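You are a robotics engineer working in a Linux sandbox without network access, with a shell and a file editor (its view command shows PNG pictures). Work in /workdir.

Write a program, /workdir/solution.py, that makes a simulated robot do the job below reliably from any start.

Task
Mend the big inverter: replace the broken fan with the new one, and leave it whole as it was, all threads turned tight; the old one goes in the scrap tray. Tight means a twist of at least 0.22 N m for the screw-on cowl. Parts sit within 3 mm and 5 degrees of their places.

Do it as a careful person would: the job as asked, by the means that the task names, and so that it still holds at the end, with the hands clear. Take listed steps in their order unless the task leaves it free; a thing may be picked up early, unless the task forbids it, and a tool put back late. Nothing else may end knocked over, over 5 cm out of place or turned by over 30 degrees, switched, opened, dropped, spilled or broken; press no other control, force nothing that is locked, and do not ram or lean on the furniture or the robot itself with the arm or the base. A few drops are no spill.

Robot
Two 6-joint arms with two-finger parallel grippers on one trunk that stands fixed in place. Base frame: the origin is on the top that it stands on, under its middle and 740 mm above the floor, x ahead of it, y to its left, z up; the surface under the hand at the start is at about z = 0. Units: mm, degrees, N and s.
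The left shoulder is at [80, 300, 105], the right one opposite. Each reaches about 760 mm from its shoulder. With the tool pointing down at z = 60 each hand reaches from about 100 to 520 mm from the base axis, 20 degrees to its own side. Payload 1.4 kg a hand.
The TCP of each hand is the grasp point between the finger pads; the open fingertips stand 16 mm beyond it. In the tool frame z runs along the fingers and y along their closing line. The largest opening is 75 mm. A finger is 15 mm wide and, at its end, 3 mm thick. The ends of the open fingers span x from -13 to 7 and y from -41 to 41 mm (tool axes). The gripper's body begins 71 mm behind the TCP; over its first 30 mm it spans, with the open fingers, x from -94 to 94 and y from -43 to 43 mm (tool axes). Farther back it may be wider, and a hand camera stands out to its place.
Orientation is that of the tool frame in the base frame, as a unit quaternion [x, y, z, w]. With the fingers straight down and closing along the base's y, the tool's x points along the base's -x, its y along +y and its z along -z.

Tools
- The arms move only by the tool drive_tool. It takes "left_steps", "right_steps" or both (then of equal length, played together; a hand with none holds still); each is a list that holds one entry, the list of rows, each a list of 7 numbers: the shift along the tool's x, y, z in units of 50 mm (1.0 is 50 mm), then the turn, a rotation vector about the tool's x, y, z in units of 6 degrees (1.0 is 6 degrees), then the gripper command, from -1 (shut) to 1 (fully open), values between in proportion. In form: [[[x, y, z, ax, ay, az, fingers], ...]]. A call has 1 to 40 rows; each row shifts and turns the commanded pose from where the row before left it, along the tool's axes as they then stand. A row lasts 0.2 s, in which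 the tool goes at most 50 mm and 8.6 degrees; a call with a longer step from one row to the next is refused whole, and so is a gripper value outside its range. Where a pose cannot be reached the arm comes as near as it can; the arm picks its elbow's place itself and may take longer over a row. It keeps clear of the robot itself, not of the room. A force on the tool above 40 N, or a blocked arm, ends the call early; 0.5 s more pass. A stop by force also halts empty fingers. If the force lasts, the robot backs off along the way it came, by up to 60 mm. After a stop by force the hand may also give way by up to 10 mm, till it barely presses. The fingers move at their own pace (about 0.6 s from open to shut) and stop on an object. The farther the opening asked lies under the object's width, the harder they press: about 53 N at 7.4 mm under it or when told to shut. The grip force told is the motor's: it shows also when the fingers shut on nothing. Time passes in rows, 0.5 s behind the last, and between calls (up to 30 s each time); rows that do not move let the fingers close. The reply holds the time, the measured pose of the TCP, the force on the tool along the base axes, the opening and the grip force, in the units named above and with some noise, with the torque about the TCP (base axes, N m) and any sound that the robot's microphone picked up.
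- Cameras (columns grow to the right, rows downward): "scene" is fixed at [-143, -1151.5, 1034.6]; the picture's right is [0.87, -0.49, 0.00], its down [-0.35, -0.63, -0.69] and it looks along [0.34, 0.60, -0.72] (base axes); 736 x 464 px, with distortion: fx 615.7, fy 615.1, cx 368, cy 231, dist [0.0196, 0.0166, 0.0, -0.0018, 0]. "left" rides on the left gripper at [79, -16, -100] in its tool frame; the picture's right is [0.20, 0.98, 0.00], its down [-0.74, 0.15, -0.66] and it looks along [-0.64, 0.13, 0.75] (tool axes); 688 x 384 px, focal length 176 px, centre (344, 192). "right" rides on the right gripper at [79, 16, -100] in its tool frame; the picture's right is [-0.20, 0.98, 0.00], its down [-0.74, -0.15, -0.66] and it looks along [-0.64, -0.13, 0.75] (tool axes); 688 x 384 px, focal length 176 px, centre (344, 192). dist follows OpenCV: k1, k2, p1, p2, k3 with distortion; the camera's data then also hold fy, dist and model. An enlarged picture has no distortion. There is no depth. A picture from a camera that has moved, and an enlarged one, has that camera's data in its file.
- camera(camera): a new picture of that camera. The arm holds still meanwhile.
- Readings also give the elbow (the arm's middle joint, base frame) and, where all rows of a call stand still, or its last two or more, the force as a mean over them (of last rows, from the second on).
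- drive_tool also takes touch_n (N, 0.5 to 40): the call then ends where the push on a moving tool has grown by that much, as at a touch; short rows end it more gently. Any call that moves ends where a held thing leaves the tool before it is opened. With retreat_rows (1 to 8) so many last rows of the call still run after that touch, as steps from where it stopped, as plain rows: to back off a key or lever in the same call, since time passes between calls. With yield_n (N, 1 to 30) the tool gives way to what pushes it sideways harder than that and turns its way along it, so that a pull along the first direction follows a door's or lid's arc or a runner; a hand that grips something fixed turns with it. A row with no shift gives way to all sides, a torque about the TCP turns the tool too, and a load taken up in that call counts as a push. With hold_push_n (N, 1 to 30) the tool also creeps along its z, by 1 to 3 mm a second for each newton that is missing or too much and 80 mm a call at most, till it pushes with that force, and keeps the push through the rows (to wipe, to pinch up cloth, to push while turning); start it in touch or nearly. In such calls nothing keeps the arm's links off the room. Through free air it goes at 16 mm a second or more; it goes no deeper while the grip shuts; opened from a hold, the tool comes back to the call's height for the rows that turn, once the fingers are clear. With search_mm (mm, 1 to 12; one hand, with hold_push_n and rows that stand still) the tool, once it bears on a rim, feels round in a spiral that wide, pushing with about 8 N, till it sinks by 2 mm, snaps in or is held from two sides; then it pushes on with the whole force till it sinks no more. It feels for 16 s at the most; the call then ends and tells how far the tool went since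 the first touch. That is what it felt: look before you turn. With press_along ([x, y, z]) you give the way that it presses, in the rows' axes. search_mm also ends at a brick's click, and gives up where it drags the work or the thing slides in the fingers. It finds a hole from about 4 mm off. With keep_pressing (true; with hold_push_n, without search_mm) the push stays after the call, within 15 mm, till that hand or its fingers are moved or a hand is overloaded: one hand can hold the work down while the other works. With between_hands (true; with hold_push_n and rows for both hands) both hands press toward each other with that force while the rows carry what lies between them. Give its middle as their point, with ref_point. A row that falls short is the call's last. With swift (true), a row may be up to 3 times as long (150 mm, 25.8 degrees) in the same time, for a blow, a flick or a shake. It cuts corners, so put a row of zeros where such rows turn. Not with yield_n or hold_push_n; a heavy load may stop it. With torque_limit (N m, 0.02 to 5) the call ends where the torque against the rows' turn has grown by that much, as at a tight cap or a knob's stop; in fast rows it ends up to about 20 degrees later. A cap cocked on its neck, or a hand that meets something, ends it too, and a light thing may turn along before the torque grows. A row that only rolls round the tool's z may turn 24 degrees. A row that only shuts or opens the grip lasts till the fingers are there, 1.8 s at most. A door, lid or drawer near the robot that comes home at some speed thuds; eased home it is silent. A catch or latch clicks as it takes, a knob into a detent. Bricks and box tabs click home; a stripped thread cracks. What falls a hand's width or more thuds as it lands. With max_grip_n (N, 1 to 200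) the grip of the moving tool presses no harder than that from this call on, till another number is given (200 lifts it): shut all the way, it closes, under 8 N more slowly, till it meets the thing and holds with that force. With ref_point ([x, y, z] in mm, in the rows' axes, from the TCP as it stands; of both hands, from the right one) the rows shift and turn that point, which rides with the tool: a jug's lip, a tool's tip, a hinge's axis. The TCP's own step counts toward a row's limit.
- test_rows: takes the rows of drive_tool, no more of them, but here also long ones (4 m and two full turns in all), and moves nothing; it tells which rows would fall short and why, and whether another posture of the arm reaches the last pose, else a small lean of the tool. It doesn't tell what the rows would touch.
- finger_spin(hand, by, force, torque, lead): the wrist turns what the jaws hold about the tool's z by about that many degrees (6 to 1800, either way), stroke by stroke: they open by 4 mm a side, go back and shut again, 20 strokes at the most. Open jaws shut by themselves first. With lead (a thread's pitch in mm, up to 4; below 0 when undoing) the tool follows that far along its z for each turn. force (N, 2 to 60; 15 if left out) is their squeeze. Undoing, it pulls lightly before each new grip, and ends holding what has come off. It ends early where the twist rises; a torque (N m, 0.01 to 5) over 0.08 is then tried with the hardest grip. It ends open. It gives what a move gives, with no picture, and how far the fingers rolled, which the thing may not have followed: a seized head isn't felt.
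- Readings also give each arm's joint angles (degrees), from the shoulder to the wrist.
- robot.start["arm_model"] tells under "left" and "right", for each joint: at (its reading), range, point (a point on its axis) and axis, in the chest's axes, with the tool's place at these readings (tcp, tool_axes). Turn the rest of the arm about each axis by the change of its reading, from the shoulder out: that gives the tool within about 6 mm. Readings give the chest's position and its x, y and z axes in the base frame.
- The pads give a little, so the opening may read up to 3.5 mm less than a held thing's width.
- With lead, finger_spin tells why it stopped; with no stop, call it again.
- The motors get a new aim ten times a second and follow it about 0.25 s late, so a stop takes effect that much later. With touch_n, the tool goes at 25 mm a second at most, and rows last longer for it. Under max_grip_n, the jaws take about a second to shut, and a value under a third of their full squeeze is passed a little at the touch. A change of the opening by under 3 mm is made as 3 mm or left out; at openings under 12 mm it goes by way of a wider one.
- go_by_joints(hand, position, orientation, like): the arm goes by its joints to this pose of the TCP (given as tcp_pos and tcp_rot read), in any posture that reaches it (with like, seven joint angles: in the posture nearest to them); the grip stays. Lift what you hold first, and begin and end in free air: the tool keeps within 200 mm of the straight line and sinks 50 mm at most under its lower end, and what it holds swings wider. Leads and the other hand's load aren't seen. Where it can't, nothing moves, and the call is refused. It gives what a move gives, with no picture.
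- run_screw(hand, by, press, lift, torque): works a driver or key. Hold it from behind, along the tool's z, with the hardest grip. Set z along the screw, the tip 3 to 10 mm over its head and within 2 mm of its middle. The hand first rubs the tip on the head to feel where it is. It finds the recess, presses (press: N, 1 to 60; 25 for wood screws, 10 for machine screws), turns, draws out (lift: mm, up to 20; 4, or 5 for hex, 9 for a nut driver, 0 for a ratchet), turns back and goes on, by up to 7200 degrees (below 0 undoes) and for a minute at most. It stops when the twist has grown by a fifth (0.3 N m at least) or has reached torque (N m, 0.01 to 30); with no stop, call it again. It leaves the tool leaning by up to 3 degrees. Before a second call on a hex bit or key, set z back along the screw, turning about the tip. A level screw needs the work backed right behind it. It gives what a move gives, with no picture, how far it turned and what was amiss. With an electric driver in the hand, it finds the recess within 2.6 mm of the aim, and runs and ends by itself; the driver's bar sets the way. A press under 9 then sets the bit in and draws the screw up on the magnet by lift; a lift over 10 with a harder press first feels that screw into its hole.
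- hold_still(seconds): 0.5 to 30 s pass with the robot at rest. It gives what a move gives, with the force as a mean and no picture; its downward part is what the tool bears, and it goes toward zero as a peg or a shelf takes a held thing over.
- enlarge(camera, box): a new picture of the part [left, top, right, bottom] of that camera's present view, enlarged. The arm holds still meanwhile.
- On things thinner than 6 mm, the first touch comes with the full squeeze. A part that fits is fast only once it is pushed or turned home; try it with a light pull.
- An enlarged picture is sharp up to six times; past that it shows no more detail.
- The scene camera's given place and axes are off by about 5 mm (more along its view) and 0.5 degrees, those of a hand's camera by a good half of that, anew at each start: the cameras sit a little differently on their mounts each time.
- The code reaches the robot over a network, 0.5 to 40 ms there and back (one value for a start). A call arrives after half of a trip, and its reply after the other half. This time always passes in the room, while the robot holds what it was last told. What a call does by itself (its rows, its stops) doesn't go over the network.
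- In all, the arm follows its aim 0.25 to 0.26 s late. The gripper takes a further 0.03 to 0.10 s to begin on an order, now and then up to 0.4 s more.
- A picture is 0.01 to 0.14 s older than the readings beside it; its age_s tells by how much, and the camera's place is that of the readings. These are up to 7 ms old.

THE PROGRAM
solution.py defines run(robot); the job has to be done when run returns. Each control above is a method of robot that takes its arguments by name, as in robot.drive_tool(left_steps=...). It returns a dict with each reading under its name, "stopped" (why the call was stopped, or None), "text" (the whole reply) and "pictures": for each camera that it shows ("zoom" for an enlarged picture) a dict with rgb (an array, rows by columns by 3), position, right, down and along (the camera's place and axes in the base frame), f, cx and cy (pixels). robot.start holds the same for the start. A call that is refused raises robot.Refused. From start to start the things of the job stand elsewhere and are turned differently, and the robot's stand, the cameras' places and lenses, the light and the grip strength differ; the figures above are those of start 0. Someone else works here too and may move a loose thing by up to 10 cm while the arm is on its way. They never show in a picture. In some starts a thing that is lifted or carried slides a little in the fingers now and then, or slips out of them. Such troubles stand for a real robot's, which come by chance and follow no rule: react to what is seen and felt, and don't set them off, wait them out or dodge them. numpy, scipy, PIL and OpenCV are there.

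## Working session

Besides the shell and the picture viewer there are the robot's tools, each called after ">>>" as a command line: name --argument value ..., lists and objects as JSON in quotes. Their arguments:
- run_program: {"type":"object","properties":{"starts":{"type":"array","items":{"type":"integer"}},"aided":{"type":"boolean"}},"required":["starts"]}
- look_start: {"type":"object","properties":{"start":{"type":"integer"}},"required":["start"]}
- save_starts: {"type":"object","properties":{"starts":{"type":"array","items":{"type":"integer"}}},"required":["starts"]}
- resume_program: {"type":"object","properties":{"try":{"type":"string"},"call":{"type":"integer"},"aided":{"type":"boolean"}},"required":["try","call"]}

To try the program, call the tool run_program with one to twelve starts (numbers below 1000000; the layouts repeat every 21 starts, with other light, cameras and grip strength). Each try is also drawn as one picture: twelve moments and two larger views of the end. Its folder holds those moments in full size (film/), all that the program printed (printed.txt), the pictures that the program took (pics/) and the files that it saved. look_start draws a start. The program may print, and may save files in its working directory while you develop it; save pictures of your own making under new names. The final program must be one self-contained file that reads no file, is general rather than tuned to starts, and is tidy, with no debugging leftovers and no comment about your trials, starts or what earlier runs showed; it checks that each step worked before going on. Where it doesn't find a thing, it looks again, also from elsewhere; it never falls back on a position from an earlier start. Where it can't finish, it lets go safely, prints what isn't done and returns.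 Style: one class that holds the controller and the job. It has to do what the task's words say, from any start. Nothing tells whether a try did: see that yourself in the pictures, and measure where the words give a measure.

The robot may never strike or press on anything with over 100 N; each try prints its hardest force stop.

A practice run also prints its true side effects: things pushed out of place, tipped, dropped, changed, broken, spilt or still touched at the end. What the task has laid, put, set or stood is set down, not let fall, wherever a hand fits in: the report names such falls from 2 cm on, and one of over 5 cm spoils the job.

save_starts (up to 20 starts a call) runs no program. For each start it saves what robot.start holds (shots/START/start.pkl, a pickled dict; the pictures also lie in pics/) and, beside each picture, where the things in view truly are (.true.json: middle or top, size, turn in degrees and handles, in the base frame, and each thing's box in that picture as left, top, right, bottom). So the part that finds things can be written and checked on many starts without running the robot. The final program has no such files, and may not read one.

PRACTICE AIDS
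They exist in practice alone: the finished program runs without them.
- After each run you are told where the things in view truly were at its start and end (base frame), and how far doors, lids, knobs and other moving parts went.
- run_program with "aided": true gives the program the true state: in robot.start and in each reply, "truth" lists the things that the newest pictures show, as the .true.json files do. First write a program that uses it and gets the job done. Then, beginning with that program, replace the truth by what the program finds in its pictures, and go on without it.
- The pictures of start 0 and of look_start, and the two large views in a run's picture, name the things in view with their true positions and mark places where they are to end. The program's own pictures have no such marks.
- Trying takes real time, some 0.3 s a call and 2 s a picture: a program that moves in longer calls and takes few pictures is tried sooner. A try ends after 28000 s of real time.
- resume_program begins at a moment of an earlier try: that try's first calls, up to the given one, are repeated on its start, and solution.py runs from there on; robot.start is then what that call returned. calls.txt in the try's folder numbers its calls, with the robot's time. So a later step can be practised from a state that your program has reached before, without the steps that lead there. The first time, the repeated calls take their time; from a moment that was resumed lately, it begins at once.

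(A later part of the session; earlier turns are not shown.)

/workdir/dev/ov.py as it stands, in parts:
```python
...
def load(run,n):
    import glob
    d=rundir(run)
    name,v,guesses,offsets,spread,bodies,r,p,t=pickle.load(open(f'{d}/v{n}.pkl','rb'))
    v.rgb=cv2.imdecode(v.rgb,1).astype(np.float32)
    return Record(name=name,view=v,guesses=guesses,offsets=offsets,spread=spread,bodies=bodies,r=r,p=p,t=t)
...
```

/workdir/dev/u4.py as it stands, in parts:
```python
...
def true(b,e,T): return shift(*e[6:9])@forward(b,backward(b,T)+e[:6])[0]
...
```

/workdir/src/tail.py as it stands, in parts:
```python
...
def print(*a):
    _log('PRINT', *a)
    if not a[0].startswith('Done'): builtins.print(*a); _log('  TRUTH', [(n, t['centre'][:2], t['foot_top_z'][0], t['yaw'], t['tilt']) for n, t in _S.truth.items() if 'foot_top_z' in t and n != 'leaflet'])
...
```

```bash
cd /workdir && cat src/part2.py src/tail.py dev/build.sh dev/brief.sh
```

```text
FLIP = turn(180 * Y)


def arm_lengths(model, chest):
    """The arm's base and link vectors, read off its model at the posture with the tool straight down."""
    joints, pose, points = (0, 1, 3, 4, 5, 6), np.eye(4), []
    for joint, angle in zip(joints, (0, 0, 90, 90, 90, 0)):
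        point, axis = np.array(model["point"][joint]), np.array(model["axis"][joint])
        points.append(placed(pose, point[None])[0])
        pose = pose @ frame(point) @ turn(axis / length(axis) * (angle - model["at"][joint])) @ frame(-point)
    tcp = placed(pose, np.array([model["tcp"]]))[0]
    base, wrist = points[0] * (1, 1, 0), np.r_[points[5][:2], points[4][2]]
    links = np.diff([base, *points[1:4], wrist], axis=0) * (1, 0, 1)
    limits = np.array(model["range"], float)[list(joints)]
    limits[0], limits[2, 0] = np.array([-1, 1]) * abs(limits[0]).min(), 26
    return Record(base=base + chest, links=links, offset=(tcp - wrist) * (-1, 0, -1), limits=limits)


def forward(build, joints):
    """The tool's poses for rows of joint angles."""
    q = np.atleast_2d(joints)
    pitches = np.cumsum(np.c_[np.zeros(len(q)), q[:, 1:4] - (0, 90, 90)], axis=1)
    wrist = sum(Rotation.from_euler("ZY", np.c_[q[:, 0], pitch], degrees=True).apply(link)
                for pitch, link in zip(pitches.T, build.links))
    axes = (Rotation.from_euler("ZY", np.c_[q[:, 0], pitches[:, 3]], degrees=True)
            * Rotation.from_euler("XZ", np.c_[90 - q[:, 4], -q[:, 5]], degrees=True)).as_matrix() @ FLIP[:3, :3]
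    poses = np.tile(np.eye(4), (len(q), 1, 1))
    poses[:, :3, :3], poses[:, :3, 3] = axes, build.base + wrist + axes @ build.offset
    return poses


def backward(build, poses):
    """Rows of joint angles for the tool's poses; an arm that is too short is left stretched."""
    poses = np.reshape(poses, (-1, 4, 4))
    wrist = poses[:, :3, 3] - poses[:, :3, :3] @ build.offset - build.base
    swing = np.degrees(np.arctan2(wrist[:, 1], wrist[:, 0]))
    local = Rotation.from_rotvec(np.outer(-swing, Z), degrees=True).as_matrix() @ poses[:, :3, :3] @ FLIP[:3, :3]
    pitch = np.arctan2(local[:, 0, 2], local[:, 2, 2])
    side = np.degrees(np.arcsin(np.clip(local[:, 1, 2], -1, 1)))
    roll = np.degrees(np.arctan2(local[:, 1, 0], local[:, 1, 1]))
    shoulder, upper, fore, hand = build.links @ (1, 0, -1j)
    span = length(wrist[:, :2]) - 1j * wrist[:, 2] - shoulder - hand * np.exp(1j * pitch)
    bend = np.arccos(np.clip((abs(span) ** 2 - abs(upper) ** 2 - abs(fore) ** 2) / (2 * abs(upper * fore)), -1, 1))
    elbow = bend - np.angle(fore / upper)
    lift = np.angle(span / (upper + fore * np.exp(1j * elbow)))
    lift, elbow, pitch = np.degrees([lift, elbow, pitch])
    return np.c_[swing, lift, elbow + 90, pitch - lift - elbow + 90, 90 + side, -roll]


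# ---- development logging (not part of the final program)
import pickle, builtins, time, traceback
np.set_printoptions(precision=1, suppress=True, linewidth=200)
_LOG = open('log.txt', 'w', buffering=1); _S = Record(n=0, depth=0, v=0, truth={}, me=None, t0=time.time(), fits=[])
def _log(*a): builtins.print(f'[{_S.n}]' + ' ' * _S.depth, *a, file=_LOG)
def print(*a):
    _log('PRINT', *a)
    if not a[0].startswith('Done'): builtins.print(*a); _log('  TRUTH', [(n, t['centre'][:2], t['foot_top_z'][0], t['yaw'], t['tilt']) for n, t in _S.truth.items() if 'foot_top_z' in t and n != 'leaflet'])
def _fmt(x):
    if isinstance(x, np.ndarray) and x.shape == (4, 4):
        f = x if x[2, 2] > 0 else x @ FLIP
        return f'<{x[0,3]:.1f} {x[1,3]:.1f} {x[2,3]:.1f} y{heading(f):.1f} l{lean(f):.1f}>'
    if isinstance(x, Record): return getattr(x, 'name', 'R')
    if isinstance(x, float): return f'{x:.2f}'
    if isinstance(x, (tuple, list)) and len(x) < 7: return '(' + ' '.join(map(_fmt, x)) + ')'
    if isinstance(x, (str, int, bool, np.bool_)) or x is None: return str(x)
    return '.'
def _trace(name):
    f = getattr(Mender, name)
    def g(self, *a, **k):
        _S.me = self; _log(name, *map(_fmt, a)); _S.depth += 1
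        try: r = f(self, *a, **k)
        finally: _S.depth -= 1
        if r is not None: _log(' =', _fmt(r))
        return r
    setattr(Mender, name, g)
for _n in 'travel lower look scan search calibrate check_load plan clasp fetch put set_down insert grip_cowl twist tighten inspect refind_inverter find_fallen'.split(): _trace(_n)
_call = Mender.call
def _c(self, control, **k):
    r = _call(self, control, **k); _S.n += 1
    for t in r.get('truth', []): _S.truth[t['name']] = t
    if control == 'drive_tool':
        arm = self.arms[0 if 'left_steps' in k else 1]; h = arm.name
        extra = [l for l in r['text'].split('\n') if not l.startswith(('left', 'right', 'chest', 'time', 'truth', 'stopped in')) or 'short' in l or 'reach' in l]
        _log(f"   d{len(k[h + '_steps'][0])}", _fmt(self.tool(arm)), 'e', gap(arm.command, arm.reading), 'F', r[h + '_force'], 'Tz', arm.torque, 'o', arm.opening, 'STOP ' + r['stopped'][11:17] + r['stopped'][30:70] if r['stopped'] else '', extra or '')
    return r
Mender.call = _c
_fit = fit
def fit(view, pose, edges, spread, bodies=(), reach=3.0):
    r = _fit(view, pose, edges, spread, bodies, reach); _S.fits.append(r); return r
_rec = recognise
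def recognise(view, model, guesses, offsets, spread, bodies=(), *k):
    name = next(n for n, m in MODELS.items() if m.edges is model.edges); _S.v += 1; _S.fits = []
    r = _rec(view, model, guesses, offsets, spread, bodies, *k); p, share, count = max(_S.fits[1::2], key=lambda f: f[1] * f[2] / (f[2] + 6))
    T = _S.me.tool(_S.me.holder(name)) if spread is IN_HAND else np.eye(4)
    tn = {'cowl': 'screw-on cowl', 'filter': 'dust filter', 'old fan': 'broken fan', 'tray': 'scrap tray', 'inverter': 'big inverter'}.get(name, name); t = _S.truth.get(tn)
    _log(f'   v{_S.v}', name, 'OK' if r is not None else 'FAIL', _fmt(T @ p), f'{share:.2f} {count}', ('slid', gap(_S.me.holder(name).held, p)) if spread is IN_HAND else '', 'truth', t and (t['centre'][:2], t['foot_top_z'][0], t['yaw'], t['tilt']))
    v = Record(**{**vars(view), 'rgb': cv2.imencode('.jpg', view.rgb.astype(np.uint8), [cv2.IMWRITE_JPEG_QUALITY, 97])[1]})
    pickle.dump((name, v, guesses, offsets, spread, bodies, r, p, t and {**t, 'T': T}), open(f'v{_S.v}.pkl', 'wb'))
    return r
_solve = Mender.solve_errors
def _s(self, arm, name, sights, tips):
    r = _solve(self, arm, name, sights, tips); _log('   errors', arm.errors, 'tips', tips, 'rms', np.sqrt((r ** 2).mean(0)).round(2).tolist(), _fmt(self.poses[name])); return r
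Mender.solve_errors = _s
_attempt = Mender.attempt
def _a(self, step, tries=6):
    pickle.dump({k: v for k, v in vars(self).items() if k != 'robot'}, open(f'state{_S.n}.pkl', 'wb')); _log('STEP', step.__name__, f'real {time.time() - _S.t0:.0f}s')
    return _attempt(self, step, 3)
Mender.attempt = _a
#!/bin/sh
cd /workdir/src; cat part1.py part2.py part3.py > /tmp/core.py
if [ "$1" = final ]; then cp /tmp/core.py ../solution.py; else cat /tmp/core.py tail.py > ../solution.py; fi
python3 -c "import ast;ast.parse(open('/workdir/solution.py').read())"
#!/bin/sh
# brief.sh run from to [all]
f=$(ls -d /workdir/runs/$1)/log.txt
awk -F'[][]' -v a=$2 -v b=$3 '$2>=a && $2<=b' $f | if [ -z "$4" ]; then grep -v -e '^\[[0-9]*\] *d[0-9].*o [0-9.]* *$' -e '^\[[0-9]*\] *= \(True\|False\|\.\)$'; else cat; fi | sed 's/  */ /g; s/\.0\b//g; s/, / /g' | cut -c1-190
```

```bash
cd /workdir && sed -n 1,420p src/part3.py
```

```text
def surroundings(model, pose, margin):
    """Points round the part of a thing that is measured."""
    return placed(pose, drum([model.span + margin], (max(model.top - 30, 0), model.top + 5)).corners)


def grip_pose(model, yaw, tilt):
    """The tool in a thing's frame: pads on its handle, fingers tilted about their closing line."""
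    return upright(0, 0, model.hold, yaw) @ turn(-tilt * Y) @ FLIP @ shift(0, 0, -10)


PLAY = np.array([0.16, 0, 0, 0, 0.12, 0.1])
PITCH = 3.0
STROKE_TILT = 20
TWIST = 0.7
HAND = np.vstack([grid((-94, -60, -30, 0, 30, 60, 94), (-43, 0, 43), (-71,)), grid((-94, 104), (-43, 0, 43), (-105,)),
                  grid((-38, -15, 5), (-25, 0, 25), (-20,)), grid((-62, -30, 5), (-45, 0, 45), (-45,)),
                  grid((-100, 10), (-50, 50), (-170, -230))])
ZONE = ((60, 530), (-800, 800))
ON_BENCH, AT_NECK, IN_HAND = (5, 5, 5, 0.7, 0.7, 5), (4, 4, 0.7, 0.25, 0.25, 3), (3, 0.6, 3, 0.5, 3, 1)
LOOSE = (20, 20, 20, 6, 6, 10)


class Setback(Exception):
    """A step did not go as meant; it may be tried again."""


class Mender:
    """Finds the parts, moves the arms and does the job."""

    def __init__(self, robot):
        self.robot = robot
        self.poses = {}
        self.avoided = []
        self.main = None
        self.turned = 0.0
        self.filter_yaw = None
        self.snapped = False
        self.arms = [self.new_arm(name, side) for name, side in (("left", 1), ("right", -1))]
        self.take_readings(robot.start)

    # Readings and the arms' own errors

    def new_arm(self, name, side):
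        start = self.robot.start
        build = arm_lengths(start["arm_model"][name], np.array(start["chest position"]))
        reading = frame(start[f"{name}_tcp_pos"], Rotation.from_quat(start[f"{name}_tcp_rot"]).as_matrix())
        arm = Record(name=name, side=side, build=build, first=reading, command=reading, fingers=1.0,
                     joints=backward(build, reading)[0], lag=np.zeros(6), errors=np.zeros(15), calibrated=False,
                     mount=np.linalg.inv(reading) @ camera_pose(start["pictures"][name]), load=None, held=None)
        home = self.post(arm, 0)
        arm.room = solid(np.vstack([placed(home, np.vstack([HAND, grid([0], (-45, 45), [17])])),
                                    drum([60], (0, 380), middle=build.base).corners]))
        return arm

    def take_readings(self, reply):
        for arm in self.arms:
            if f"{arm.name}_tcp_pos" in reply:
                axes = Rotation.from_quat(reply[f"{arm.name}_tcp_rot"]).as_matrix()
                arm.reading = frame(reply[f"{arm.name}_tcp_pos"], axes)
                joints = backward(arm.build, arm.reading)[0]
                arm.lag, arm.joints = np.clip(arm.lag + joints - arm.joints, -PLAY, PLAY), joints
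                arm.opening, arm.torque = reply[f"{arm.name}_opening"], reply[f"{arm.name}_ft_torque"][2]

    def call(self, control, **arguments):
        try:
            reply = getattr(self.robot, control)(**arguments)
        except self.robot.Refused as refusal:
            raise Setback(f"{control} was refused: {refusal}") from refusal
        self.take_readings(reply)
        self.snapped |= "snap" in reply.get("text", "")
        return reply

    @staticmethod
    def true_tool(arm, joints, errors):
        """Errors are six joint offsets, a shift of the base, and a shift and a turn of the camera."""
        return shift(*errors[6:9]) @ forward(arm.build, joints + errors[:6])

    def tool(self, arm):
        return self.true_tool(arm, arm.joints - arm.lag, arm.errors)[0]

    @staticmethod
    def joints_for(arm, tools):
        return backward(arm.build, shift(*-arm.errors[6:9]) @ tools) - arm.errors[:6] + arm.lag

    @staticmethod
    def leeway(arm, joints):
        return np.minimum(joints - arm.build.limits[:, 0], arm.build.limits[:, 1] - joints).min(-1)

    @staticmethod
    def bearing(arm, pose):
        x, y, _ = pose[:3, 3] - arm.build.base
        return np.degrees(np.arctan2(y, x))

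    # Room to move

    def obstacles(self, arm, but=()):
        """All that the hand must not meet: things, the shelf, the mast, both arms and a wall by the idle arm."""
        fixed = [solid([(x, y, z) for y in (-1000, 1000) for x, z in ((535, 0), (535, 75), (700, 380), (700, 0))]),
                 drum([50], (0, 90)), drum([32], (0, 700)), drum([52], (0, 150), middle=arm.build.base)]
        fixed += [other.room for other in self.arms if other is not arm]
        if self.main is not None:
            fixed.append(block((-200, 700), -self.main.side * np.array([420, 600]), (0, 700)))
        return [(np.eye(4), body) for body in fixed] + [
            (pose, part) for name, pose in self.poses.items() if name not in but for part in MODELS[name].solids]

    @staticmethod
    def clearance(points, obstacles):
        """The least distance from the obstacles of each set of points."""
        return np.min([((points - pose[:3, 3]) @ (pose[:3, :3] @ body.planes[:, :3].T) + body.planes[:, 3]).max(-1).min(-1)
                       for pose, body in obstacles], axis=0)

    def post(self, arm, bearing):
        """A high pose near the arm's base, from which its camera overlooks the bench."""
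        return upright(*arm.build.base[:2], 0, bearing) @ shift(215, 0, 215) @ turn(-22 * Y) @ FLIP

    def within_reach(self, arm, tool):
        """The joints for a pose in free air, with the fingers tilted outward as far as the wrist needs."""
        axis = turn(self.bearing(arm, tool) * Z)[:3, 1]
        joints = self.joints_for(arm, np.array([nudged(tool, np.r_[0, 0, 0, -tilt * axis]) for tilt in range(60)]))
        fits = self.leeway(arm, joints) > 2.5
        if not fits.any():
            raise Setback(f"a pose is beyond the {arm.name} arm")
        return joints[fits.argmax()]

    def column(self, arm, tool, height):
        """The joints on the way straight up from a pose to a height."""
        rise = max(height - tool[2, 3], 0)
        return np.array([self.within_reach(arm, shift(0, 0, dz) @ tool) for dz in np.linspace(0, rise, int(rise / 15) + 2)])

    # Moving

    def drive(self, arm, joints, pace=25.0, rests=0, **options):
        """Go through rows of joint angles, at most pace mm in a row of the robot's."""
        rows = []
        for goal in forward(arm.build, joints):
            step = gap(arm.command, goal)
            count = int(max(length(step[:3]) / pace, length(step[3:]) / 7)) + 1
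            for _ in range(count):
                axes = arm.command[:3, :3].T
                rows.append([*(axes @ step[:3] / count / 50).tolist(), *(axes @ step[3:] / count / 6).tolist(), arm.fingers])
                arm.command = nudged(arm.command, step / count)
        rows += [[0.0] * 6 + [arm.fingers]] * rests
        for first in range(0, len(rows), 40):
            reply = self.call("drive_tool", **{f"{arm.name}_steps": [rows[first:first + 40]]}, **options)
            if reply["stopped"]:
                break
        miss = gap(arm.reading, arm.command)
        if reply["stopped"] or "hold_push_n" in options or length(miss[:3]) > 20 or length(miss[3:]) > 8:
            arm.command = arm.reading
        if arm.load and arm.opening < 5:
            self.find_fallen(arm)
        if reply["stopped"] and not {"touch_n", "torque_limit"} & set(options):
            raise Setback(f"the {arm.name} hand met something: {reply['stopped']}")
        return reply

    def stay(self, arm, rests=0, **options):
        return self.drive(arm, backward(arm.build, arm.command), rests=rests, **options)

    def glide(self, arm, tool, pace=25.0, **options):
        joints = self.joints_for(arm, tool)
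        if self.leeway(arm, joints)[0] < 0.8:
            raise Setback(f"a pose is beyond the {arm.name} arm")
        return self.drive(arm, joints, pace, **options)

    def settle(self, arm, tool, tolerance=0.6, tries=5):
        """Work off what the soft joints leave between the tool and a pose in free air."""
        for _ in range(tries):
            miss = gap(self.tool(arm), tool)
            if length(miss[:3] * (1, 1, 0.6)) < tolerance and length(miss[3:]) < 1.2 * tolerance:
                return
            arm.command = arm.reading
            self.glide(arm, tool, 8)

    def travel(self, arm, goal):
        """Go up, across at the lowest height that is clear, and down to the goal."""
        start = self.tool(arm)
        points = [HAND] + [placed(np.eye(4), finger.corners) for finger in finger_solids(75 if arm.load is None else arm.opening)]
        if arm.load:
            points += [placed(arm.held, part.corners) for part in MODELS[arm.load].solids]
        points, obstacles = np.vstack(points), self.obstacles(arm, [arm.load])
        for height in np.arange(max(start[2, 3], goal[2, 3]), 290, 8):
            ends = [self.within_reach(arm, shift(0, 0, height - pose[2, 3]) @ pose) for pose in (start, goal)]
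            across = np.linspace(*ends, int(abs(ends[1] - ends[0]).max() / 3) + 2)
            swept = placed(self.true_tool(arm, across, arm.errors), points)
            if min(self.clearance(swept, obstacles).min(), swept[..., 2].min()) > 8:
                break
        else:
            raise Setback(f"no clear way for the {arm.name} hand")
        if height > start[2, 3] + 2:
            self.drive(arm, self.column(arm, start, height)[1:])
        self.drive(arm, across[::-2][::-1], 30)
        end = self.true_tool(arm, self.within_reach(arm, goal), arm.errors)[0]
        if height > goal[2, 3] + 2:
            self.settle(arm, self.true_tool(arm, ends[1], arm.errors)[0], 5, 2)
            self.drive(arm, self.column(arm, goal, height)[-2::-1], 15)
        self.settle(arm, end, 2.5, 3)
        if length(gap(self.tool(arm), end)[:3]) > 12:
            raise Setback(f"the {arm.name} hand fell short")

    def lower(self, arm, tool, beyond=0.0, touch=6, step=3.0):
        """Go down to a pose, or so far beyond it, in short steps that keep to the line.

        It ends where something is in the way, and gives the height that is left.
        """
        top = self.tool(arm)[2, 3] - tool[2, 3]
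        for count, height in enumerate(np.linspace(top, -beyond, int(abs(top + beyond) / step) + 2)[1:]):
            before = self.tool(arm)[2, 3]
            arm.command = nudged(arm.command, 0.7 * gap(arm.command, arm.reading))
            reply = self.glide(arm, shift(0, 0, height) @ tool, step * 0.7, touch_n=touch if count else 18)
            if reply["stopped"] and before - self.tool(arm)[2, 3] < 1.2:
                break
        return self.tool(arm)[2, 3] - tool[2, 3]

    def press(self, arm, force, rests=5):
        down = self.tool(arm)[:3, :3].T @ -Z
        return self.stay(arm, rests, hold_push_n=force, press_along=down.tolist())

    def set_fingers(self, arm, opening):
        arm.fingers = float(np.clip(opening / 37.5 - 1, -1, 1))
        self.stay(arm)

    def park(self, arm):
        home = self.post(arm, 0)
        if length(gap(self.tool(arm), home)[:3]) > 30:
            self.travel(arm, home)

    def use(self, arm):
        for other in self.arms:
            if other is not arm:
                self.park(other)

    # Seeing

    def snapshot(self, arm, points=None):
        """A picture of a hand's camera (the scene's for no arm), enlarged about the points if some are given."""
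        name = arm.name if arm else "scene"
        if points is None:
            picture = self.call("camera", camera=name)["pictures"][name]
        else:
            whole = self.robot.start["pictures"][name]
            eye = self.tool(arm) @ nudged(arm.mount, arm.errors[9:]) if arm else camera_pose(whole)
            size = np.array(whole["rgb"].shape[1::-1])
            pixels = np.clip(project(view_of(whole, eye), points), 0, size)
            half = size / 2 * np.clip((np.ptp(pixels, axis=0) / size).max(), 1 / 6, 0.99)
            centre = np.clip((pixels.min(0) + pixels.max(0)) / 2, half, size - half)
            box = np.r_[centre - half, centre + half].astype(int).tolist()
            picture = self.call("enlarge", camera=name, box=box)["pictures"]["zoom"]
        if arm is None:
            return view_of(picture, camera_pose(picture))
        reading = frame(arm.reading[:3, 3], camera_pose(picture)[:3, :3] @ arm.mount[:3, :3].T)
        joints = backward(arm.build, reading)[0] - arm.lag
        view = view_of(picture, self.true_tool(arm, joints, arm.errors)[0] @ nudged(arm.mount, arm.errors[9:]))
        view.joints = joints
        return view

    def covers(self, arm, name):
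        """The bodies that may hide a thing from a camera."""
        poses = {other: pose for other, pose in self.poses.items() if other != name}
        fingers = []
        if arm:
            fingers = [(self.tool(arm), finger, 1.5) for finger in finger_solids(arm.opening)]
            if arm.load not in (None, name):
                poses[arm.load] = self.tool(arm) @ arm.held
        return fingers + [(pose, part, 1.0 if arm and other == arm.load else -0.5)
                          for other, pose in poses.items() for part in MODELS[other].solids]

    def examine(self, arm, view, name, guess, spread, half=12, heights=(0,), swing=None, enough=0.6):
        """Recognise a thing that stands about as guessed; of its like turns, give that nearest to the guess."""
        model, covers = MODELS[name], self.covers(arm, name)
        step = 190 / model.radius
        turns = np.arange(0, model.likeness, step) if swing is None else around(swing, step)
        offsets = grid(around(half, 2), around(half, 2), heights)
        pose = recognise(view, model, [guess @ turn(angle * Z) for angle in turns], offsets, spread, covers, enough)
        if pose is None:
            return None
        pose = along_bar(view, pose, model, covers)
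        return pose @ turn(model.period * round(wrapped(heading(guess) - heading(pose)) / model.period) * Z)

    def look(self, arm, name):
        """Measure a thing where it is thought to stand; tells whether it is there."""
        model, known = MODELS[name], self.poses[name]
        guess = upright(*known[:3, 3], heading(known))
        view = self.snapshot(arm, surroundings(model, guess, 12))
        if name == "inverter":
            pose = self.examine(arm, view, name, shift(0, 0, -guess[2, 3]) @ guess, AT_NECK, 8, swing=6)
        else:
            pose = self.examine(arm, view, name, guess, ON_BENCH, 14, (-5, 0, 5), 9 if name == "tray" else None)
        if pose is not None:
            self.poses[name] = pose
        return pose is not None

    def scan(self, arm, name, heights, last):
        """Look for a thing in one camera's whole view, and check the likeliest places in enlarged pictures."""
        model, view, places = MODELS[name], self.snapshot(arm), []
        others = [(pose, part) for other, pose in self.poses.items() for part in MODELS[other].solids]
        for height in heights:
            for place, contrast in zip(*blobs(view, model, height, *ZONE)):
                middle = (place + model.top * Z)[None]
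                if not hidden(view.pose[:3, 3], middle, self.covers(arm, name))[0] and (
                        name in ("cowl", "old fan") or not others or self.clearance(middle, others) > 15):
                    nearness = 0 if last is None else np.exp(-length(place[:2] - last[:2, 3]) / 150)
                    places.append((contrast * (1 + 2 * nearness), place))
        for _, place in sorted(places, key=lambda entry: -entry[0])[:3]:
            view = self.snapshot(arm, surroundings(model, frame(place), 30))
            guess = upright(*place, 0 if last is None else heading(last))
            spread = ON_BENCH if arm is None or arm.calibrated else LOOSE
            pose = self.examine(arm, view, name, guess, spread, 26, (0,) if spread is ON_BENCH else (-14, 0, 14), enough=0.66)
            if pose is not None:
                eye, middle = view.pose[:3, 3], pose[:3, 3] + model.top * Z
                middle = eye + (middle - eye) * (place[2] + model.top - eye[2]) / (middle[2] - eye[2])
                pose = upright(*middle[:2], place[2], heading(pose))
                self.poses[name] = pose
                return True
        return False

    def search(self, name, heights=(0,)):
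        """Find a thing anew: with the cameras as they stand, then from other places."""
        last = self.poses.pop(name, None)
        arms = sorted(self.arms, key=lambda arm: arm is not self.main)
        if any(self.scan(arm, name, heights, last) for arm in ([None, *arms] if last is None else [arms[0], None, arms[1]])):
            return
        for bearing in (45, -45, 0, 80):
            for arm in arms:
                if bearing >= 0 or arm is self.main:
                    self.use(arm)
                    self.travel(arm, self.post(arm, -arm.side * bearing))
                    if self.scan(arm, name, heights, last):
                        return
            if self.scan(None, name, heights, last):
                return
        if last is not None:
            self.poses[name] = last
        raise Setback(f"the {name} was not found")

    def see_fingertips(self, arm):
        """Where the fingertips appear in the tool frame, by the camera's stated mount; None against a dark ground."""
        view = self.snapshot(arm, placed(self.tool(arm), grid((-30, 18), (-54, 54), (-10, 25))))
        view.pose = arm.mount
        tips, offsets = finger_shape(arm.opening, np.sign(arm.mount[1, 3])), grid(*[around(11, 1)] * 3)
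        scores = match(view, slope_fields(view, 3), np.eye(4), tips, offsets)
        pose, share, _ = fit(view, shift(*offsets[scores.argmax()]), tips, (5, 5, 5, 0.3, 0.3, 0.3), reach=1)
        return placed(pose, 10 * Z[None])[0] if share > 0.65 else None

    def calibrate(self, arm, name):
        """Learn the arm's errors by viewing a thing that stands level at a known height from several sides."""
        model, sights, tips = MODELS[name], [], None
        self.use(arm)
        self.set_fingers(arm, 75)
        for x, y, z, swing, tilt in ((-25, 0, 68, 0, 20), (0, 0, 42, 50, 20), (0, 0, 42, -50, 20), (-40, 45, 50, -15, 20),
                                     (15, -30, 40, 10, 20), (0, 0, 45, 30, 28), (-20, 0, 55, -30, 15), (0, 20, 45, 60, 15)):
            known = self.poses[name]
            spot = upright(*known[:3, 3], self.bearing(arm, known)) @ upright(x, y, model.height + z, swing)
            try:
                self.travel(arm, spot @ turn(-tilt * Y) @ FLIP)
            except Setback:
                continue
            if tips is None:
                tips = self.see_fingertips(arm)
            half = (40, 20, 14)[min(len(sights), 2)]
            view = self.snapshot(arm, surroundings(model, known, half))
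            pose = self.examine(arm, view, name, known, LOOSE, half, around(half / 3, 7))
            if pose is not None:
                sights.append((view.joints, np.linalg.inv(view.pose) @ pose @ shift(0, 0, model.top)))
                misses = self.solve_errors(arm, name, sights, tips)
                if len(sights) >= 5 and tips is not None:
                    break
        if len(sights) < 3 or np.median(length(misses[:, :3])) > 2.5:
            arm.errors = np.zeros(15)
            raise Setback(f"the {name} was not seen well enough to calibrate the {arm.name} arm")
        arm.calibrated = True

    def solve_errors(self, arm, name, sights, tips):
        model, known = MODELS[name], self.poses[name]
        joints, seen = (np.array(part) for part in zip(*sights))
        first = backward(arm.build, arm.first)
        noise = np.repeat((0.5, 0.25) if name == "cowl" else (0.8, 0.8), 3)

        def misses(values):
            mark = upright(*values[15:17], known[2, 3] + model.top, values[17])
            poses = self.true_tool(arm, joints, values) @ nudged(arm.mount, values[9:15]) @ seen
            steps = np.array([gap(mark, pose @ turn(model.likeness * round(
                wrapped(values[17] - heading(pose)) / model.likeness) * Z)) for pose in poses])
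            return steps

        def residuals(values):
            scaled = (misses(values) / noise).ravel()
            drift = self.true_tool(arm, first, values)[0, :3, 3] - arm.first[:3, 3]
            parts = [scaled / (1 + scaled ** 2 / 6) ** 0.25, drift / 6, values[:6] / (0.7, 0.7, 0.7, 4, 4, 4),
                     values[9:12] / 5, values[12:15] / 0.3]
            if tips is not None:
                moved = nudged(arm.mount, values[9:15]) @ np.linalg.inv(arm.mount)
                parts.append((placed(moved, tips[None])[0] - 10 * Z) / 0.5)
            return np.concatenate(parts)

        latest = self.true_tool(arm, joints[-1], arm.errors)[0] @ nudged(arm.mount, arm.errors[9:]) @ seen[-1]
        values = least_squares(residuals, np.r_[arm.errors, latest[:2, 3], heading(latest)]).x
        arm.errors = values[:15]
        self.poses[name] = upright(*values[15:17], known[2, 3], values[17])
        return misses(values)

    def find_fallen(self, arm):
        name, arm.load = arm.load, None
        last = self.tool(arm) @ arm.held
        self.poses[name] = upright(*last[:2, 3], 0, heading(last))
        self.set_fingers(arm, 75)
        self.rise(arm, max(190 - self.tool(arm)[2, 3], 15))
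        self.search(name, (0, 88))
        raise Setback(f"the {name} slipped out of the hand")

    def check_load(self, arm):
        """Measure how the thing sits in the hand."""
        model = MODELS[arm.load]
        view = self.snapshot(arm, surroundings(model, self.tool(arm) @ arm.held, 8))
        view.pose = nudged(arm.mount, arm.errors[9:])
        guesses = [shift(0, 0, 10) @ turn(angle * Y) @ shift(0, 0, -10) @ arm.held for angle in around(20, 4)]
        fingers = [(np.eye(4), finger, 1.5) for finger in finger_solids(arm.opening)]
        pose = recognise(view, model, guesses, grid(around(12, 1.5), [0], around(12, 1.5)), IN_HAND, fingers, 0.5)
        if pose is not None:
```

```bash
cd /workdir && sed -n 421,900p src/part3.py
```

```text
            arm.held = pose

    # Choosing grips and places

    def strain(self, arm, name, tools):
        """A cost for each tool pose: infinite where it, or the lift from it, is beyond the arm."""
        joints = self.joints_for(arm, tools)
        lifted = self.joints_for(arm, shift(0, 0, MODELS[name].rise) @ tools)
        leeway = np.minimum(self.leeway(arm, joints), self.leeway(arm, lifted))
        costs = 0.1 * abs(joints[:, 5]) + 0.3 * abs(joints[:, 4] - 90) + 2 * np.maximum(9 - leeway, 0)
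        return np.where(leeway > 3, costs, np.inf).reshape(tools.shape[:-2])

    def choose(self, arm, name, goals, source=None, accept=None):
        """The best grip (a new one at source, else the one held) and the index of a goal for it, or None."""
        model, obstacles = MODELS[name], self.obstacles(arm, [name])
        if source is None:
            grips, costs = np.linalg.inv(arm.held)[None], np.zeros(1)
        else:
            ways = grid(model.grips, (-15, 0, 10, 20, 30))
            grips = np.array([grip_pose(model, *way) for way in ways])
            endwise = (ways[:, 0] % 180 == 90) * (model.widths[1] > model.widths[0])
            costs = self.strain(arm, name, source @ grips) + 0.4 * abs(ways[:, 1] - 12) + 6 * endwise
            costs[self.clearance(placed(source @ grips, HAND), obstacles) < 5] = np.inf
        poses = np.array([pose for pose, _ in goals])
        costs = costs + self.strain(arm, name, poses[:, None] @ grips) + np.array([[cost] for _, cost in goals])
        refused = set()
        for flat in np.argsort(costs, axis=None)[:3000]:
            goal, grip = np.unravel_index(flat, costs.shape)
            if np.isinf(costs[goal, grip]):
                break
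            if goal not in refused and self.clearance(placed(poses[goal] @ grips[grip], HAND), obstacles) > 5:
                if accept is None or accept(poses[goal]):
                    return grips[grip], goal
                refused.add(goal)
        return None

    def free_spots(self, name):
        """Places on the bench, each with its cost, where a thing has room around it."""
        neck, radius = self.poses["inverter"][:3, 3], 1.25 * MODELS[name].radius
        spots = grid(np.arange(130, 480, 25), neck[1] + around(450, 25), [2])
        others = [pose[:3, 3] for other, pose in self.poses.items() if other not in (name, "inverter")]
        spare = self.clearance(spots[:, None], self.obstacles(self.main, [name])) - radius
        spare = np.minimum(spare, np.min([length(spots[:, :2] - p[:2]) for p in others + self.avoided], axis=0) - 75 - radius / 2)
        away = length(spots[:, :2] - neck[:2])
        costs = 0.08 * away + 0.5 * np.maximum(45 - spare, 0)
        usable = (spare > 8) & (self.main.side * (spots[:, 1] - neck[1]) < 280)
        return [(upright(*spot[:2], 0, yaw), cost) for spot, cost in zip(spots[usable], costs[usable])
                for yaw in range(0, 360, 30)]

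    def plan(self, name, goals):
        """The arm and grip that take a thing to one of the goals, or else to a spot on the bench on the way."""
        source, arms = self.poses[name], sorted(self.arms, key=lambda arm: arm is not self.main)
        finishers = arms if name == "old fan" else arms[:1]
        for arm in finishers:
            choice = self.choose(arm, name, goals, source)
            if choice:
                return arm, choice[0], None
        spots = [(pose, cost + 0.04 * length(gap(source, pose)[:3])) for pose, cost in self.free_spots(name)]
        for arm in sorted(arms, key=lambda arm: length((source[:3, 3] - arm.build.base)[:2])):
            choice = self.choose(arm, name, spots, source,
                                 lambda spot: any(self.choose(other, name, goals, spot) for other in finishers))
            if choice:
                return arm, choice[0], spots[choice[1]]
        raise Setback(f"no grip on the {name} is within reach")

    # Taking and placing

    def clasp(self, arm, name, grip):
        """Shut the fingers on a thing's handle and check its width."""
        width = MODELS[name].widths[int(abs(grip[0, 1]) > 0.7)]
        self.set_fingers(arm, 0)
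        if abs(arm.opening - width) > 3:
            self.set_fingers(arm, width + 24)
            raise Setback(f"the fingers missed the {name}")
        meant, found = np.linalg.inv(grip), np.linalg.inv(self.tool(arm)) @ self.poses[name]
        arm.load, arm.held = name, nudged(meant, gap(meant, found) * (1, 0, 1, 0, 1, 0))

    def let_go(self, arm, opening=None):
        self.poses[arm.load], arm.load = self.tool(arm) @ arm.held, None
        self.set_fingers(arm, opening or arm.opening + 16)

    def rise(self, arm, height, pace=10.0):
        tool = self.tool(arm)
        self.drive(arm, self.column(arm, tool, tool[2, 3] + height)[1:], pace)

    def fetch(self, name, goals):
        """Pick a thing up with a grip that suits its goals; gives the spot on the way, if one is needed."""
        model = MODELS[name]
        for _ in range(5):
            known = self.poses[name]
            arm, grip, stop = self.plan(name, goals())
            self.use(arm)
            if not arm.calibrated:
                self.calibrate(arm, name)
                continue
            self.set_fingers(arm, model.widths[int(abs(grip[0, 1]) > 0.7)] + 17)
            self.travel(arm, shift(0, 0, 32) @ known @ grip)
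            if not self.look(arm, name):
                self.search(name, (0, 88) if name != "old fan" else (0, 55, 88))
            elif length(gap(known, self.poses[name])[:3]) < 15 and length(gap(known, self.poses[name])[3:]) < 10:
                break
        else:
            raise Setback(f"the {name} was not where it had been seen")
        target = self.poses[name] @ grip
        self.settle(arm, shift(0, 0, 28) @ target, 2.5, 2)
        if self.lower(arm, target, touch=9, step=6) > 5:
            self.rise(arm, 25)
            raise Setback(f"the fingers were stopped above the {name}")
        self.settle(arm, target, 1.5, 3)
        self.clasp(arm, name, grip)
        self.rise(arm, 12, 3)
        self.rise(arm, model.rise - 8)
        self.check_load(arm)
        return stop

    def carry(self, arm, goals, height):
        """Take the load to a height above the best of the goals; gives that goal's index."""
        choice = self.choose(arm, arm.load, goals)
        if choice is None:
            self.set_down(arm, self.free_spots(arm.load))
            raise Setback("the grip did not suit the goal")
        self.travel(arm, shift(0, 0, height) @ goals[choice[1]][0] @ choice[0])
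        self.check_load(arm)
        return choice[1]

    def put(self, arm, place):
        """Lower the load till it stands, let go, and see that it is there."""
        name = arm.load
        target = place @ np.linalg.inv(arm.held)
        self.settle(arm, shift(0, 0, self.tool(arm)[2, 3] - target[2, 3]) @ target, 3, 3)
        if self.lower(arm, target, 14, step=5) > 10:
            self.avoided.append(place[:3, 3])
            self.rise(arm, 25)
            raise Setback(f"something is in the way of the {name}")
        self.let_go(arm)
        self.poses[name] = place
        self.rise(arm, 35)
        if not self.look(arm, name):
            self.search(name)

    def set_down(self, arm, spots):
        choice = self.choose(arm, arm.load, spots)
        if choice is None:
            raise Setback(f"no room to set the {arm.load} down")
        self.put(arm, spots[self.carry(arm, spots[choice[1]:][:1], 25) + choice[1]][0])

    def holder(self, name):
        return next((arm for arm in self.arms if arm.load == name), None)

    def take(self, name, goals):
        """Get a thing into a hand that can bring it to its goals, by way of the bench if need be."""
        for _ in range(3):
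            stop = None if self.holder(name) else self.fetch(name, goals)
            if stop is None:
                return self.holder(name)
            self.set_down(self.holder(name), [stop] + [(pose, cost + 50) for pose, cost in self.free_spots(name)])
        raise Setback(f"the {name} could not be brought within reach")

    def at_neck(self, name):
        """A thing's pose in the inverter's frame, if it is over the neck."""
        pose = np.linalg.inv(self.poses["inverter"]) @ self.poses[name]
        return pose if length(pose[:2, 3]) < 15 and pose[2, 3] > 40 else None

    def seats(self, name, yaws):
        return [(self.poses["inverter"] @ upright(0, 0, MODELS[name].rest, yaw), cost) for yaw, cost in yaws]

    def insert(self, name, yaws):
        """Bring a thing over the neck, line it up by sight and lower it to where it comes to rest."""
        model = MODELS[name]
        arm = self.take(name, lambda: self.seats(name, yaws))
        yaw = yaws[self.carry(arm, self.seats(name, yaws), model.seat + model.rise - model.rest + 2)]

        def target():
            return self.seats(name, [yaw])[0][0] @ np.linalg.inv(arm.held)

        for attempt in range(7):
            if not self.look(arm, "inverter") and attempt == 0:
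                self.refind_inverter(arm)
            aside = upright(0, 0, 0, 72 * attempt)[:3, 0] * (1.1 if attempt > 1 else 0)
            above = model.entry - model.rest
            self.settle(arm, shift(*aside[:2], above + 18) @ target(), 1.5, 3)
            if self.lower(arm, shift(*aside) @ target(), 5) < 3.5:
                return arm
            self.glide(arm, shift(0, 0, above + 18) @ target(), 4)
            self.check_load(arm)
        self.set_down(arm, self.free_spots(name))
        raise Setback(f"the {name} did not go in")

    def refind_inverter(self, arm):
        """Find the inverter's neck from a wider view, after it has been moved."""
        known = self.poses["inverter"]
        view = self.snapshot(arm)
        pose = self.examine(arm, view, "inverter", known, ON_BENCH, 110, swing=30)
        if pose is None:
            raise Setback("the inverter was not seen")
        self.poses["inverter"] = pose
        if length(gap(known, pose)[:3]) > 10:
            raise Setback("the inverter has been moved")

    # The cowl's thread

    def grip_cowl(self, way):
        """Grip the cowl's bar, by its sides or its ends, at the start of a stroke; way 1 undoes, -1 tightens."""
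        arm, model = self.main, MODELS["cowl"]
        known = self.poses["cowl"]
        swing = way * (heading(known) - self.bearing(arm, known))
        yaw = way * ((swing + 55) % 90 - 55 - swing)
        grip = grip_pose(model, 90 * round(yaw / 90), STROKE_TILT)
        target = shift(0, 0, 2) @ known @ grip
        self.set_fingers(arm, 75)
        if length(gap(self.tool(arm), target)[:3]) < 15:
            self.drive(arm, np.linspace(arm.joints, self.joints_for(arm, target)[0], 14)[1:])
            self.settle(arm, target, 2.5, 2)
        else:
            self.travel(arm, shift(0, 0, 30) @ target)
        if not self.look(arm, "cowl") or length(gap(known, self.poses["cowl"])[3:]) > 20:
            self.rise(arm, 40)
            self.search("cowl", (88,))
            raise Setback("the cowl was not where it had been")
        target = self.poses["cowl"] @ grip
        if self.tool(arm)[2, 3] > target[2, 3] + 10:
            self.lower(arm, target, touch=9, step=6)
        self.settle(arm, target, 1.2, 3)
        self.clasp(arm, "cowl", grip)

    def twist(self, angle, step=6.0, **options):
        """Turn the gripped cowl along its thread; gives the reply."""
        arm = self.main
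        before, start = self.tool(arm) @ arm.held, self.true_tool(arm, backward(arm.build, arm.command) - arm.lag, arm.errors)[0]
        axis = frame(self.poses["cowl"][:3, 3])
        angles = np.linspace(0, angle, int(abs(angle) / step) + 2)[1:]
        tools = np.array([axis @ upright(0, 0, PITCH * a / 360, a) @ np.linalg.inv(axis) @ start for a in angles])
        reply = self.drive(arm, self.joints_for(arm, tools), **options)
        done = wrapped(heading(self.tool(arm) @ arm.held) - heading(before))
        self.turned += done
        self.poses["cowl"] = axis @ upright(0, 0, PITCH * done / 360, heading(self.tool(arm) @ arm.held))
        return reply

    def stroke_left(self, way):
        """The angle from the hand's present turn to the end of a stroke."""
        return wrapped(self.bearing(self.main, self.poses["cowl"]) + way * 46 - heading(self.tool(self.main) @ FLIP))

    def open_hand(self):
        self.main.load = None
        self.set_fingers(self.main, 75)

    def unscrew(self):
        """Undo the cowl by quarter turns until a light pull lifts it."""
        arm = self.main
        for _ in range(20):
            self.grip_cowl(1)
            self.twist(self.stroke_left(1))
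            if self.turned > 620:
                tool = self.tool(arm)
                if not self.glide(arm, shift(0, 0, 14) @ tool, 2, touch_n=9)["stopped"] and self.tool(arm)[2, 3] > tool[2, 3] + 7:
                    self.rise(arm, 28)
                    self.check_load(arm)
                    return
                self.settle(arm, tool, 1.5, 1)
            self.open_hand()
        raise Setback("the cowl did not come off")

    def screw_on(self):
        """Do the cowl up by quarter turns, pressing lightly, till the twist rises, and then tighten it."""
        arm, idle = self.main, []
        for _ in range(18):
            if arm.load is None:
                self.grip_cowl(-1)
            down = (self.tool(arm)[:3, :3].T @ -Z).tolist()
            if not idle:
                self.press(arm, 6)
            reply = self.twist(self.stroke_left(-1), 5, torque_limit=0.3, hold_push_n=5, press_along=down)
            idle.append(arm.torque)
            self.press(arm, 1, 4)
            if (reply["stopped"] or idle[-1] > np.median(idle) + 0.25) and self.tighten(min(np.median(idle), 0.3)):
                self.open_hand()
                return
            self.open_hand()
        raise Setback("the cowl's thread did not take")

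    def tighten(self, idle):
        """Turn on in small steps till the twist is well over that of free turning; False if the cowl goes along."""
        for _ in range(12):
            self.twist(-2, rests=3)
            if self.main.torque > idle + TWIST:
                return True
        return False

    # The job

    def survey(self):
        for arm in self.arms:
            if arm.reading[2, 3] < 200:
                self.drive(arm, self.column(arm, self.tool(arm), 215)[1:], 15)
        for arm in self.arms:
            self.park(arm)
        self.search("cowl", (MODELS["cowl"].seat,))
        cowl = self.poses["cowl"] = upright(*self.poses["cowl"][:2, 3], MODELS["cowl"].seat, heading(self.poses["cowl"]))
        arm = self.main = min(self.arms, key=lambda arm: length((cowl[:3, 3] - arm.build.base)[:2]))
        self.calibrate(arm, "cowl")
        self.travel(arm, upright(*self.poses["cowl"][:2, 3], 215, self.bearing(arm, cowl)) @ turn(-20 * Y) @ FLIP)
        guess = upright(*self.poses["cowl"][:2, 3], 0, 0)
        pose = self.examine(arm, self.snapshot(arm), "inverter", guess, AT_NECK, 2)
        if pose is None:
            raise Setback("the inverter was not seen under its cowl")
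        self.poses["inverter"] = pose
        for name in ("tray", "new fan"):
            self.search(name)

    def set_aside(self, name):
        self.set_down(self.take(name, lambda: self.free_spots(name)), self.free_spots(name))

    def remove_cowl(self):
        if self.holder("cowl") is None and self.at_neck("cowl") is not None:
            self.unscrew()
        if self.holder("cowl") or self.poses["cowl"][2, 3] > 10:
            self.set_aside("cowl")

    def remove_filter(self):
        if "filter" not in self.poses:
            self.inspect("filter")
            self.filter_yaw = heading(self.at_neck("filter"))
        if self.holder("filter") or self.poses["filter"][2, 3] > 10:
            self.set_aside("filter")

    def inspect(self, name):
        """Look at the inverter and at a thing that should sit in it; gives that thing's pose in the inverter."""
        arm, model = self.main, MODELS[name]
        seat = self.poses["inverter"] @ shift(0, 0, model.seat)
        self.poses.setdefault(name, seat)
        for swing in (0, 40, -40):
            self.travel(arm, upright(*seat[:2, 3], max(model.seat + model.height + 38, 150), self.bearing(arm, seat) + swing)
                        @ turn(-12 * Y) @ FLIP)
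            if name != "cowl" and not self.look(arm, "inverter"):
                self.refind_inverter(arm)
            if self.look(arm, name):
                return self.at_neck(name)
        raise Setback(f"the {name} was not seen in the inverter")

    def tray_places(self):
        return [(self.poses["tray"] @ upright(x, y, 4, yaw), 0.5 * np.hypot(x, y))
                for x, y, yaw in grid((-16, 0, 16), (-7, 0, 7), range(0, 360, 30))]

    def scrap_old_fan(self):
        if "old fan" not in self.poses:
            self.inspect("old fan")
        if self.holder("old fan") or not self.in_tray():
            arm = self.take("old fan", self.tray_places)
            for _ in range(3):
                known, index = self.poses["tray"], self.carry(arm, self.tray_places(), 45)
                if not self.look(arm, "tray"):
                    self.search("tray")
                elif length(gap(known, self.poses["tray"])[:3]) < 15:
                    self.put(arm, self.tray_places()[index][0])
                    break
        if self.holder("old fan") or not self.in_tray():
            raise Setback("the old fan is not in the tray")

    def in_tray(self):
        place = (np.linalg.inv(self.poses["tray"]) @ self.poses["old fan"])[:3, 3]
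        return (abs(place) < (40, 30, 12)).all()

    def check_seat(self, name):
        pose = self.inspect(name)
        if pose is None or length(pose[:2, 3]) > 5 or abs(pose[2, 3] - MODELS[name].seat) > 3 or lean(pose) > 3:
            raise Setback(f"the {name} does not sit in its place")

    def fit_new_fan(self):
        self.snapped = False
        arm = self.insert("new fan", [(0, 0), (180, 0)])
        for force in (12, 18, 24, 30):
            if not self.snapped:
                self.glide(arm, shift(0, 0, -14) @ self.tool(arm), 1.5, touch_n=force)
        if not self.snapped:
            self.rise(arm, 50)
            raise Setback("the new fan did not snap in")
        self.let_go(arm)
        self.rise(arm, 40)

    def fit_filter(self):
        arm = self.insert("filter", [(self.filter_yaw + yaw, 30 * (yaw != 0)) for yaw in range(0, 360, 60)])
        self.let_go(arm)
        self.rise(arm, 30)
        self.check_seat("filter")

    def fit_cowl(self):
        if self.holder("cowl") or self.at_neck("cowl") is None:
            arm = self.insert("cowl", [(yaw, 0) for yaw in range(0, 360, 15)])
            self.poses["cowl"] = self.tool(arm) @ arm.held
        self.screw_on()
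        self.rise(self.main, 30)
        self.check_seat("cowl")

    def attempt(self, step, tries=6):
        for left in range(tries)[::-1]:
            try:
                return step()
            except Setback as setback:
                print(f"Setback: {setback}.")
                if not left:
                    raise

    def withdraw(self):
        """Set down whatever is held and take the hands clear."""
        for arm in self.arms:
            try:
                if arm.load:
                    self.attempt(lambda: arm.load and self.set_down(arm, self.free_spots(arm.load)), 3)
                self.park(arm)
            except Setback as setback:
                print(f"The {arm.name} hand stays where it is: {setback}.")

    def run(self):
        steps = [("find the parts", self.survey), ("take the cowl off", self.remove_cowl),
                 ("take the filter out", self.remove_filter), ("scrap the old fan", self.scrap_old_fan),
                 ("fit the new fan", self.fit_new_fan), ("put the filter back", self.fit_filter),
                 ("screw the cowl on tight", self.fit_cowl)]
        try:
            while steps:
                self.attempt(steps[0][1])
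                print(f"Done: {steps.pop(0)[0]}.")
        except Setback:
            print("Not done: " + ", ".join(title for title, _ in steps) + ".")
        self.withdraw()


def run(robot):
    Mender(robot).run()
```

```bash
cd /workdir && dev/build.sh && python3 - <<'E'
import json,glob,numpy as np
for s in range(21):
    T={}
    for f in glob.glob(f'shots/{s}/pics/*.true.json')+glob.glob(f'shots/{s}/*.true.json'):
        d=json.load(open(f))
        d=d if isinstance(d,list) else d.get('things',d)
        for t in d: T[t['name']]=t
    c=np.array(T['screw-on cowl']['centre'][:2]); side=1 if c[1]>0 else -1; b=np.array([60,300*side]); o=np.array([60,-300*side])
    def f(n):
        if n not in T: return n+' -'
        p=np.array(T[n]['centre'][:2]); return f"{n[:5]} {p[0]:.0f},{p[1]:.0f} r{np.linalg.norm(p-b):.0f}/{np.linalg.norm(p-o):.0f}"
    print(s,f('screw-on cowl'),'yaw',T['big inverter']['yaw'],'|',f('new fan'),'|',f('scrap tray'),'|',[n for n in T if n not in('screw-on cowl','new fan','scrap tray','big inverter')])
E
```

```text
0 screw 267,-353 r214/685 yaw -123.0 | new f 253,-46 r319/396 | scrap 198,-585 r317/896 | ['mend scrap', 'leaflet']
1 screw 317,-221 r269/581 yaw -110.0 | new f 148,126 r435/195 | scrap 344,-570 r392/915 | ['mend scrap', 'leaflet']
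2 screw 362,-200 r318/584 yaw -58.0 | new f 451,57 r529/460 | scrap 431,-522 r432/902 | ['mend scrap', 'leaflet']
3 screw 312,-397 r270/741 yaw -75.0 | new f 349,-87 r359/483 | scrap 235,-614 r359/931 | ['mend scrap']
4 screw 352,-197 r310/576 yaw -51.0 | new f 132,170 r475/149 | scrap 334,-570 r385/912 | ['mend scrap', 'leaflet']
5 screw 323,-344 r267/696 yaw -137.0 | new f 307,-90 r324/462 | scrap 273,-618 r383/942 | ['mend scrap', 'leaflet']
6 screw 357,-306 r297/675 yaw -73.0 | new f 334,-36 r380/434 | scrap 256,-532 r304/855 | ['mend scrap', 'leaflet']
7 screw 282,-213 r238/559 yaw -158.0 | new f 133,89 r396/223 | scrap 210,-457 r217/772 | ['leaflet']
8 screw 252,-197 r218/533 yaw -78.0 | new f 460,61 r539/466 | scrap 435,-467 r411/854 | ['mend scrap', 'leaflet']
9 screw 339,-194 r298/567 yaw -96.0 | new f 99,9 r311/294 | scrap 297,-566 r356/898 | ['mend scrap', 'leaflet']
10 screw 234,-170 r217/501 yaw -162.0 | new f 299,188 r543/264 | scrap 422,-478 r403/858 | ['mend scrap', 'leaflet']
11 screw 403,276 r344/670 yaw -89.0 | new f 190,200 r164/517 | scrap 414,-150 r573/384 | ['mend scrap']
12 screw 358,-246 r303/622 yaw -92.0 | new f 121,-170 r144/474 | scrap 296,-593 r376/924 | ['mend scrap']
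13 screw 255,-348 r201/677 yaw -124.0 | new f 309,-71 r338/447 | scrap 227,-573 r320/889 | ['mend scrap', 'leaflet']
14 screw 358,-196 r316/579 yaw -91.0 | new f 298,196 r550/260 | scrap 365,-539 r387/893 | ['mend scrap', 'leaflet']
15 screw 420,-344 r363/738 yaw -94.0 | new f 396,-97 r393/520 | scrap 225,-608 r349/923 | ['mend scrap']
16 screw 366,285 r306/660 yaw -53.0 | new f 314,627 r414/961 | scrap 307,-79 r452/331 | ['mend scrap', 'leaflet']
17 screw 346,-187 r308/565 yaw -111.0 | new f 376,176 r571/339 | scrap 333,-451 r312/799 | ['mend scrap', 'leaflet']
18 screw 267,-273 r209/609 yaw -133.0 | new f 181,-28 r298/350 | scrap 229,-643 r382/958 | ['mend scrap', 'leaflet']
19 screw 372,-324 r313/698 yaw -94.0 | new f 174,-92 r237/408 | scrap 294,-622 r398/951 | ['mend scrap', 'leaflet']
20 screw 364,-309 r304/681 yaw -90.0 | new f 261,-74 r302/425 | scrap 311,-551 r355/887 | ['mend scrap', 'leaflet']
```

```bash
cd /workdir && cat dev/mont.py; python3 dev/mont.py 2 736 shots/10/pics/000_scene.png shots/11/pics/000_scene.png shots/12/pics/000_scene.png shots/16/pics/000_scene.png
```

```text
import sys,cv2,numpy as np
def mont(files,out,cols=2,w=736):
    L=[]
    for f in files:
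        im=cv2.imread(f) if isinstance(f,str) else f
        h=int(round(w*0.627))
        sc=min(w/im.shape[1],h/im.shape[0])
        im=cv2.resize(im,None,fx=sc,fy=sc,interpolation=cv2.INTER_AREA if sc<1 else cv2.INTER_CUBIC)
        c=np.zeros((h,w,3),np.uint8); c[:min(h,im.shape[0]),:min(w,im.shape[1])]=im[:h,:w]
        if isinstance(f,str): cv2.putText(c,'/'.join(f.split('/')[-3:])[-40:],(4,h-5),0,.45,(0,255,0),1)
        L.append(c)
    while len(L)%cols: L.append(np.zeros_like(L[0]))
    cv2.imwrite(out,np.vstack([np.hstack(L[i:i+cols]) for i in range(0,len(L),cols)]))
if __name__=='__main__':
    cols=int(sys.argv[1]); w=int(sys.argv[2])
    mont(sys.argv[3:],'/workdir/pics/a.png',cols,w)
```

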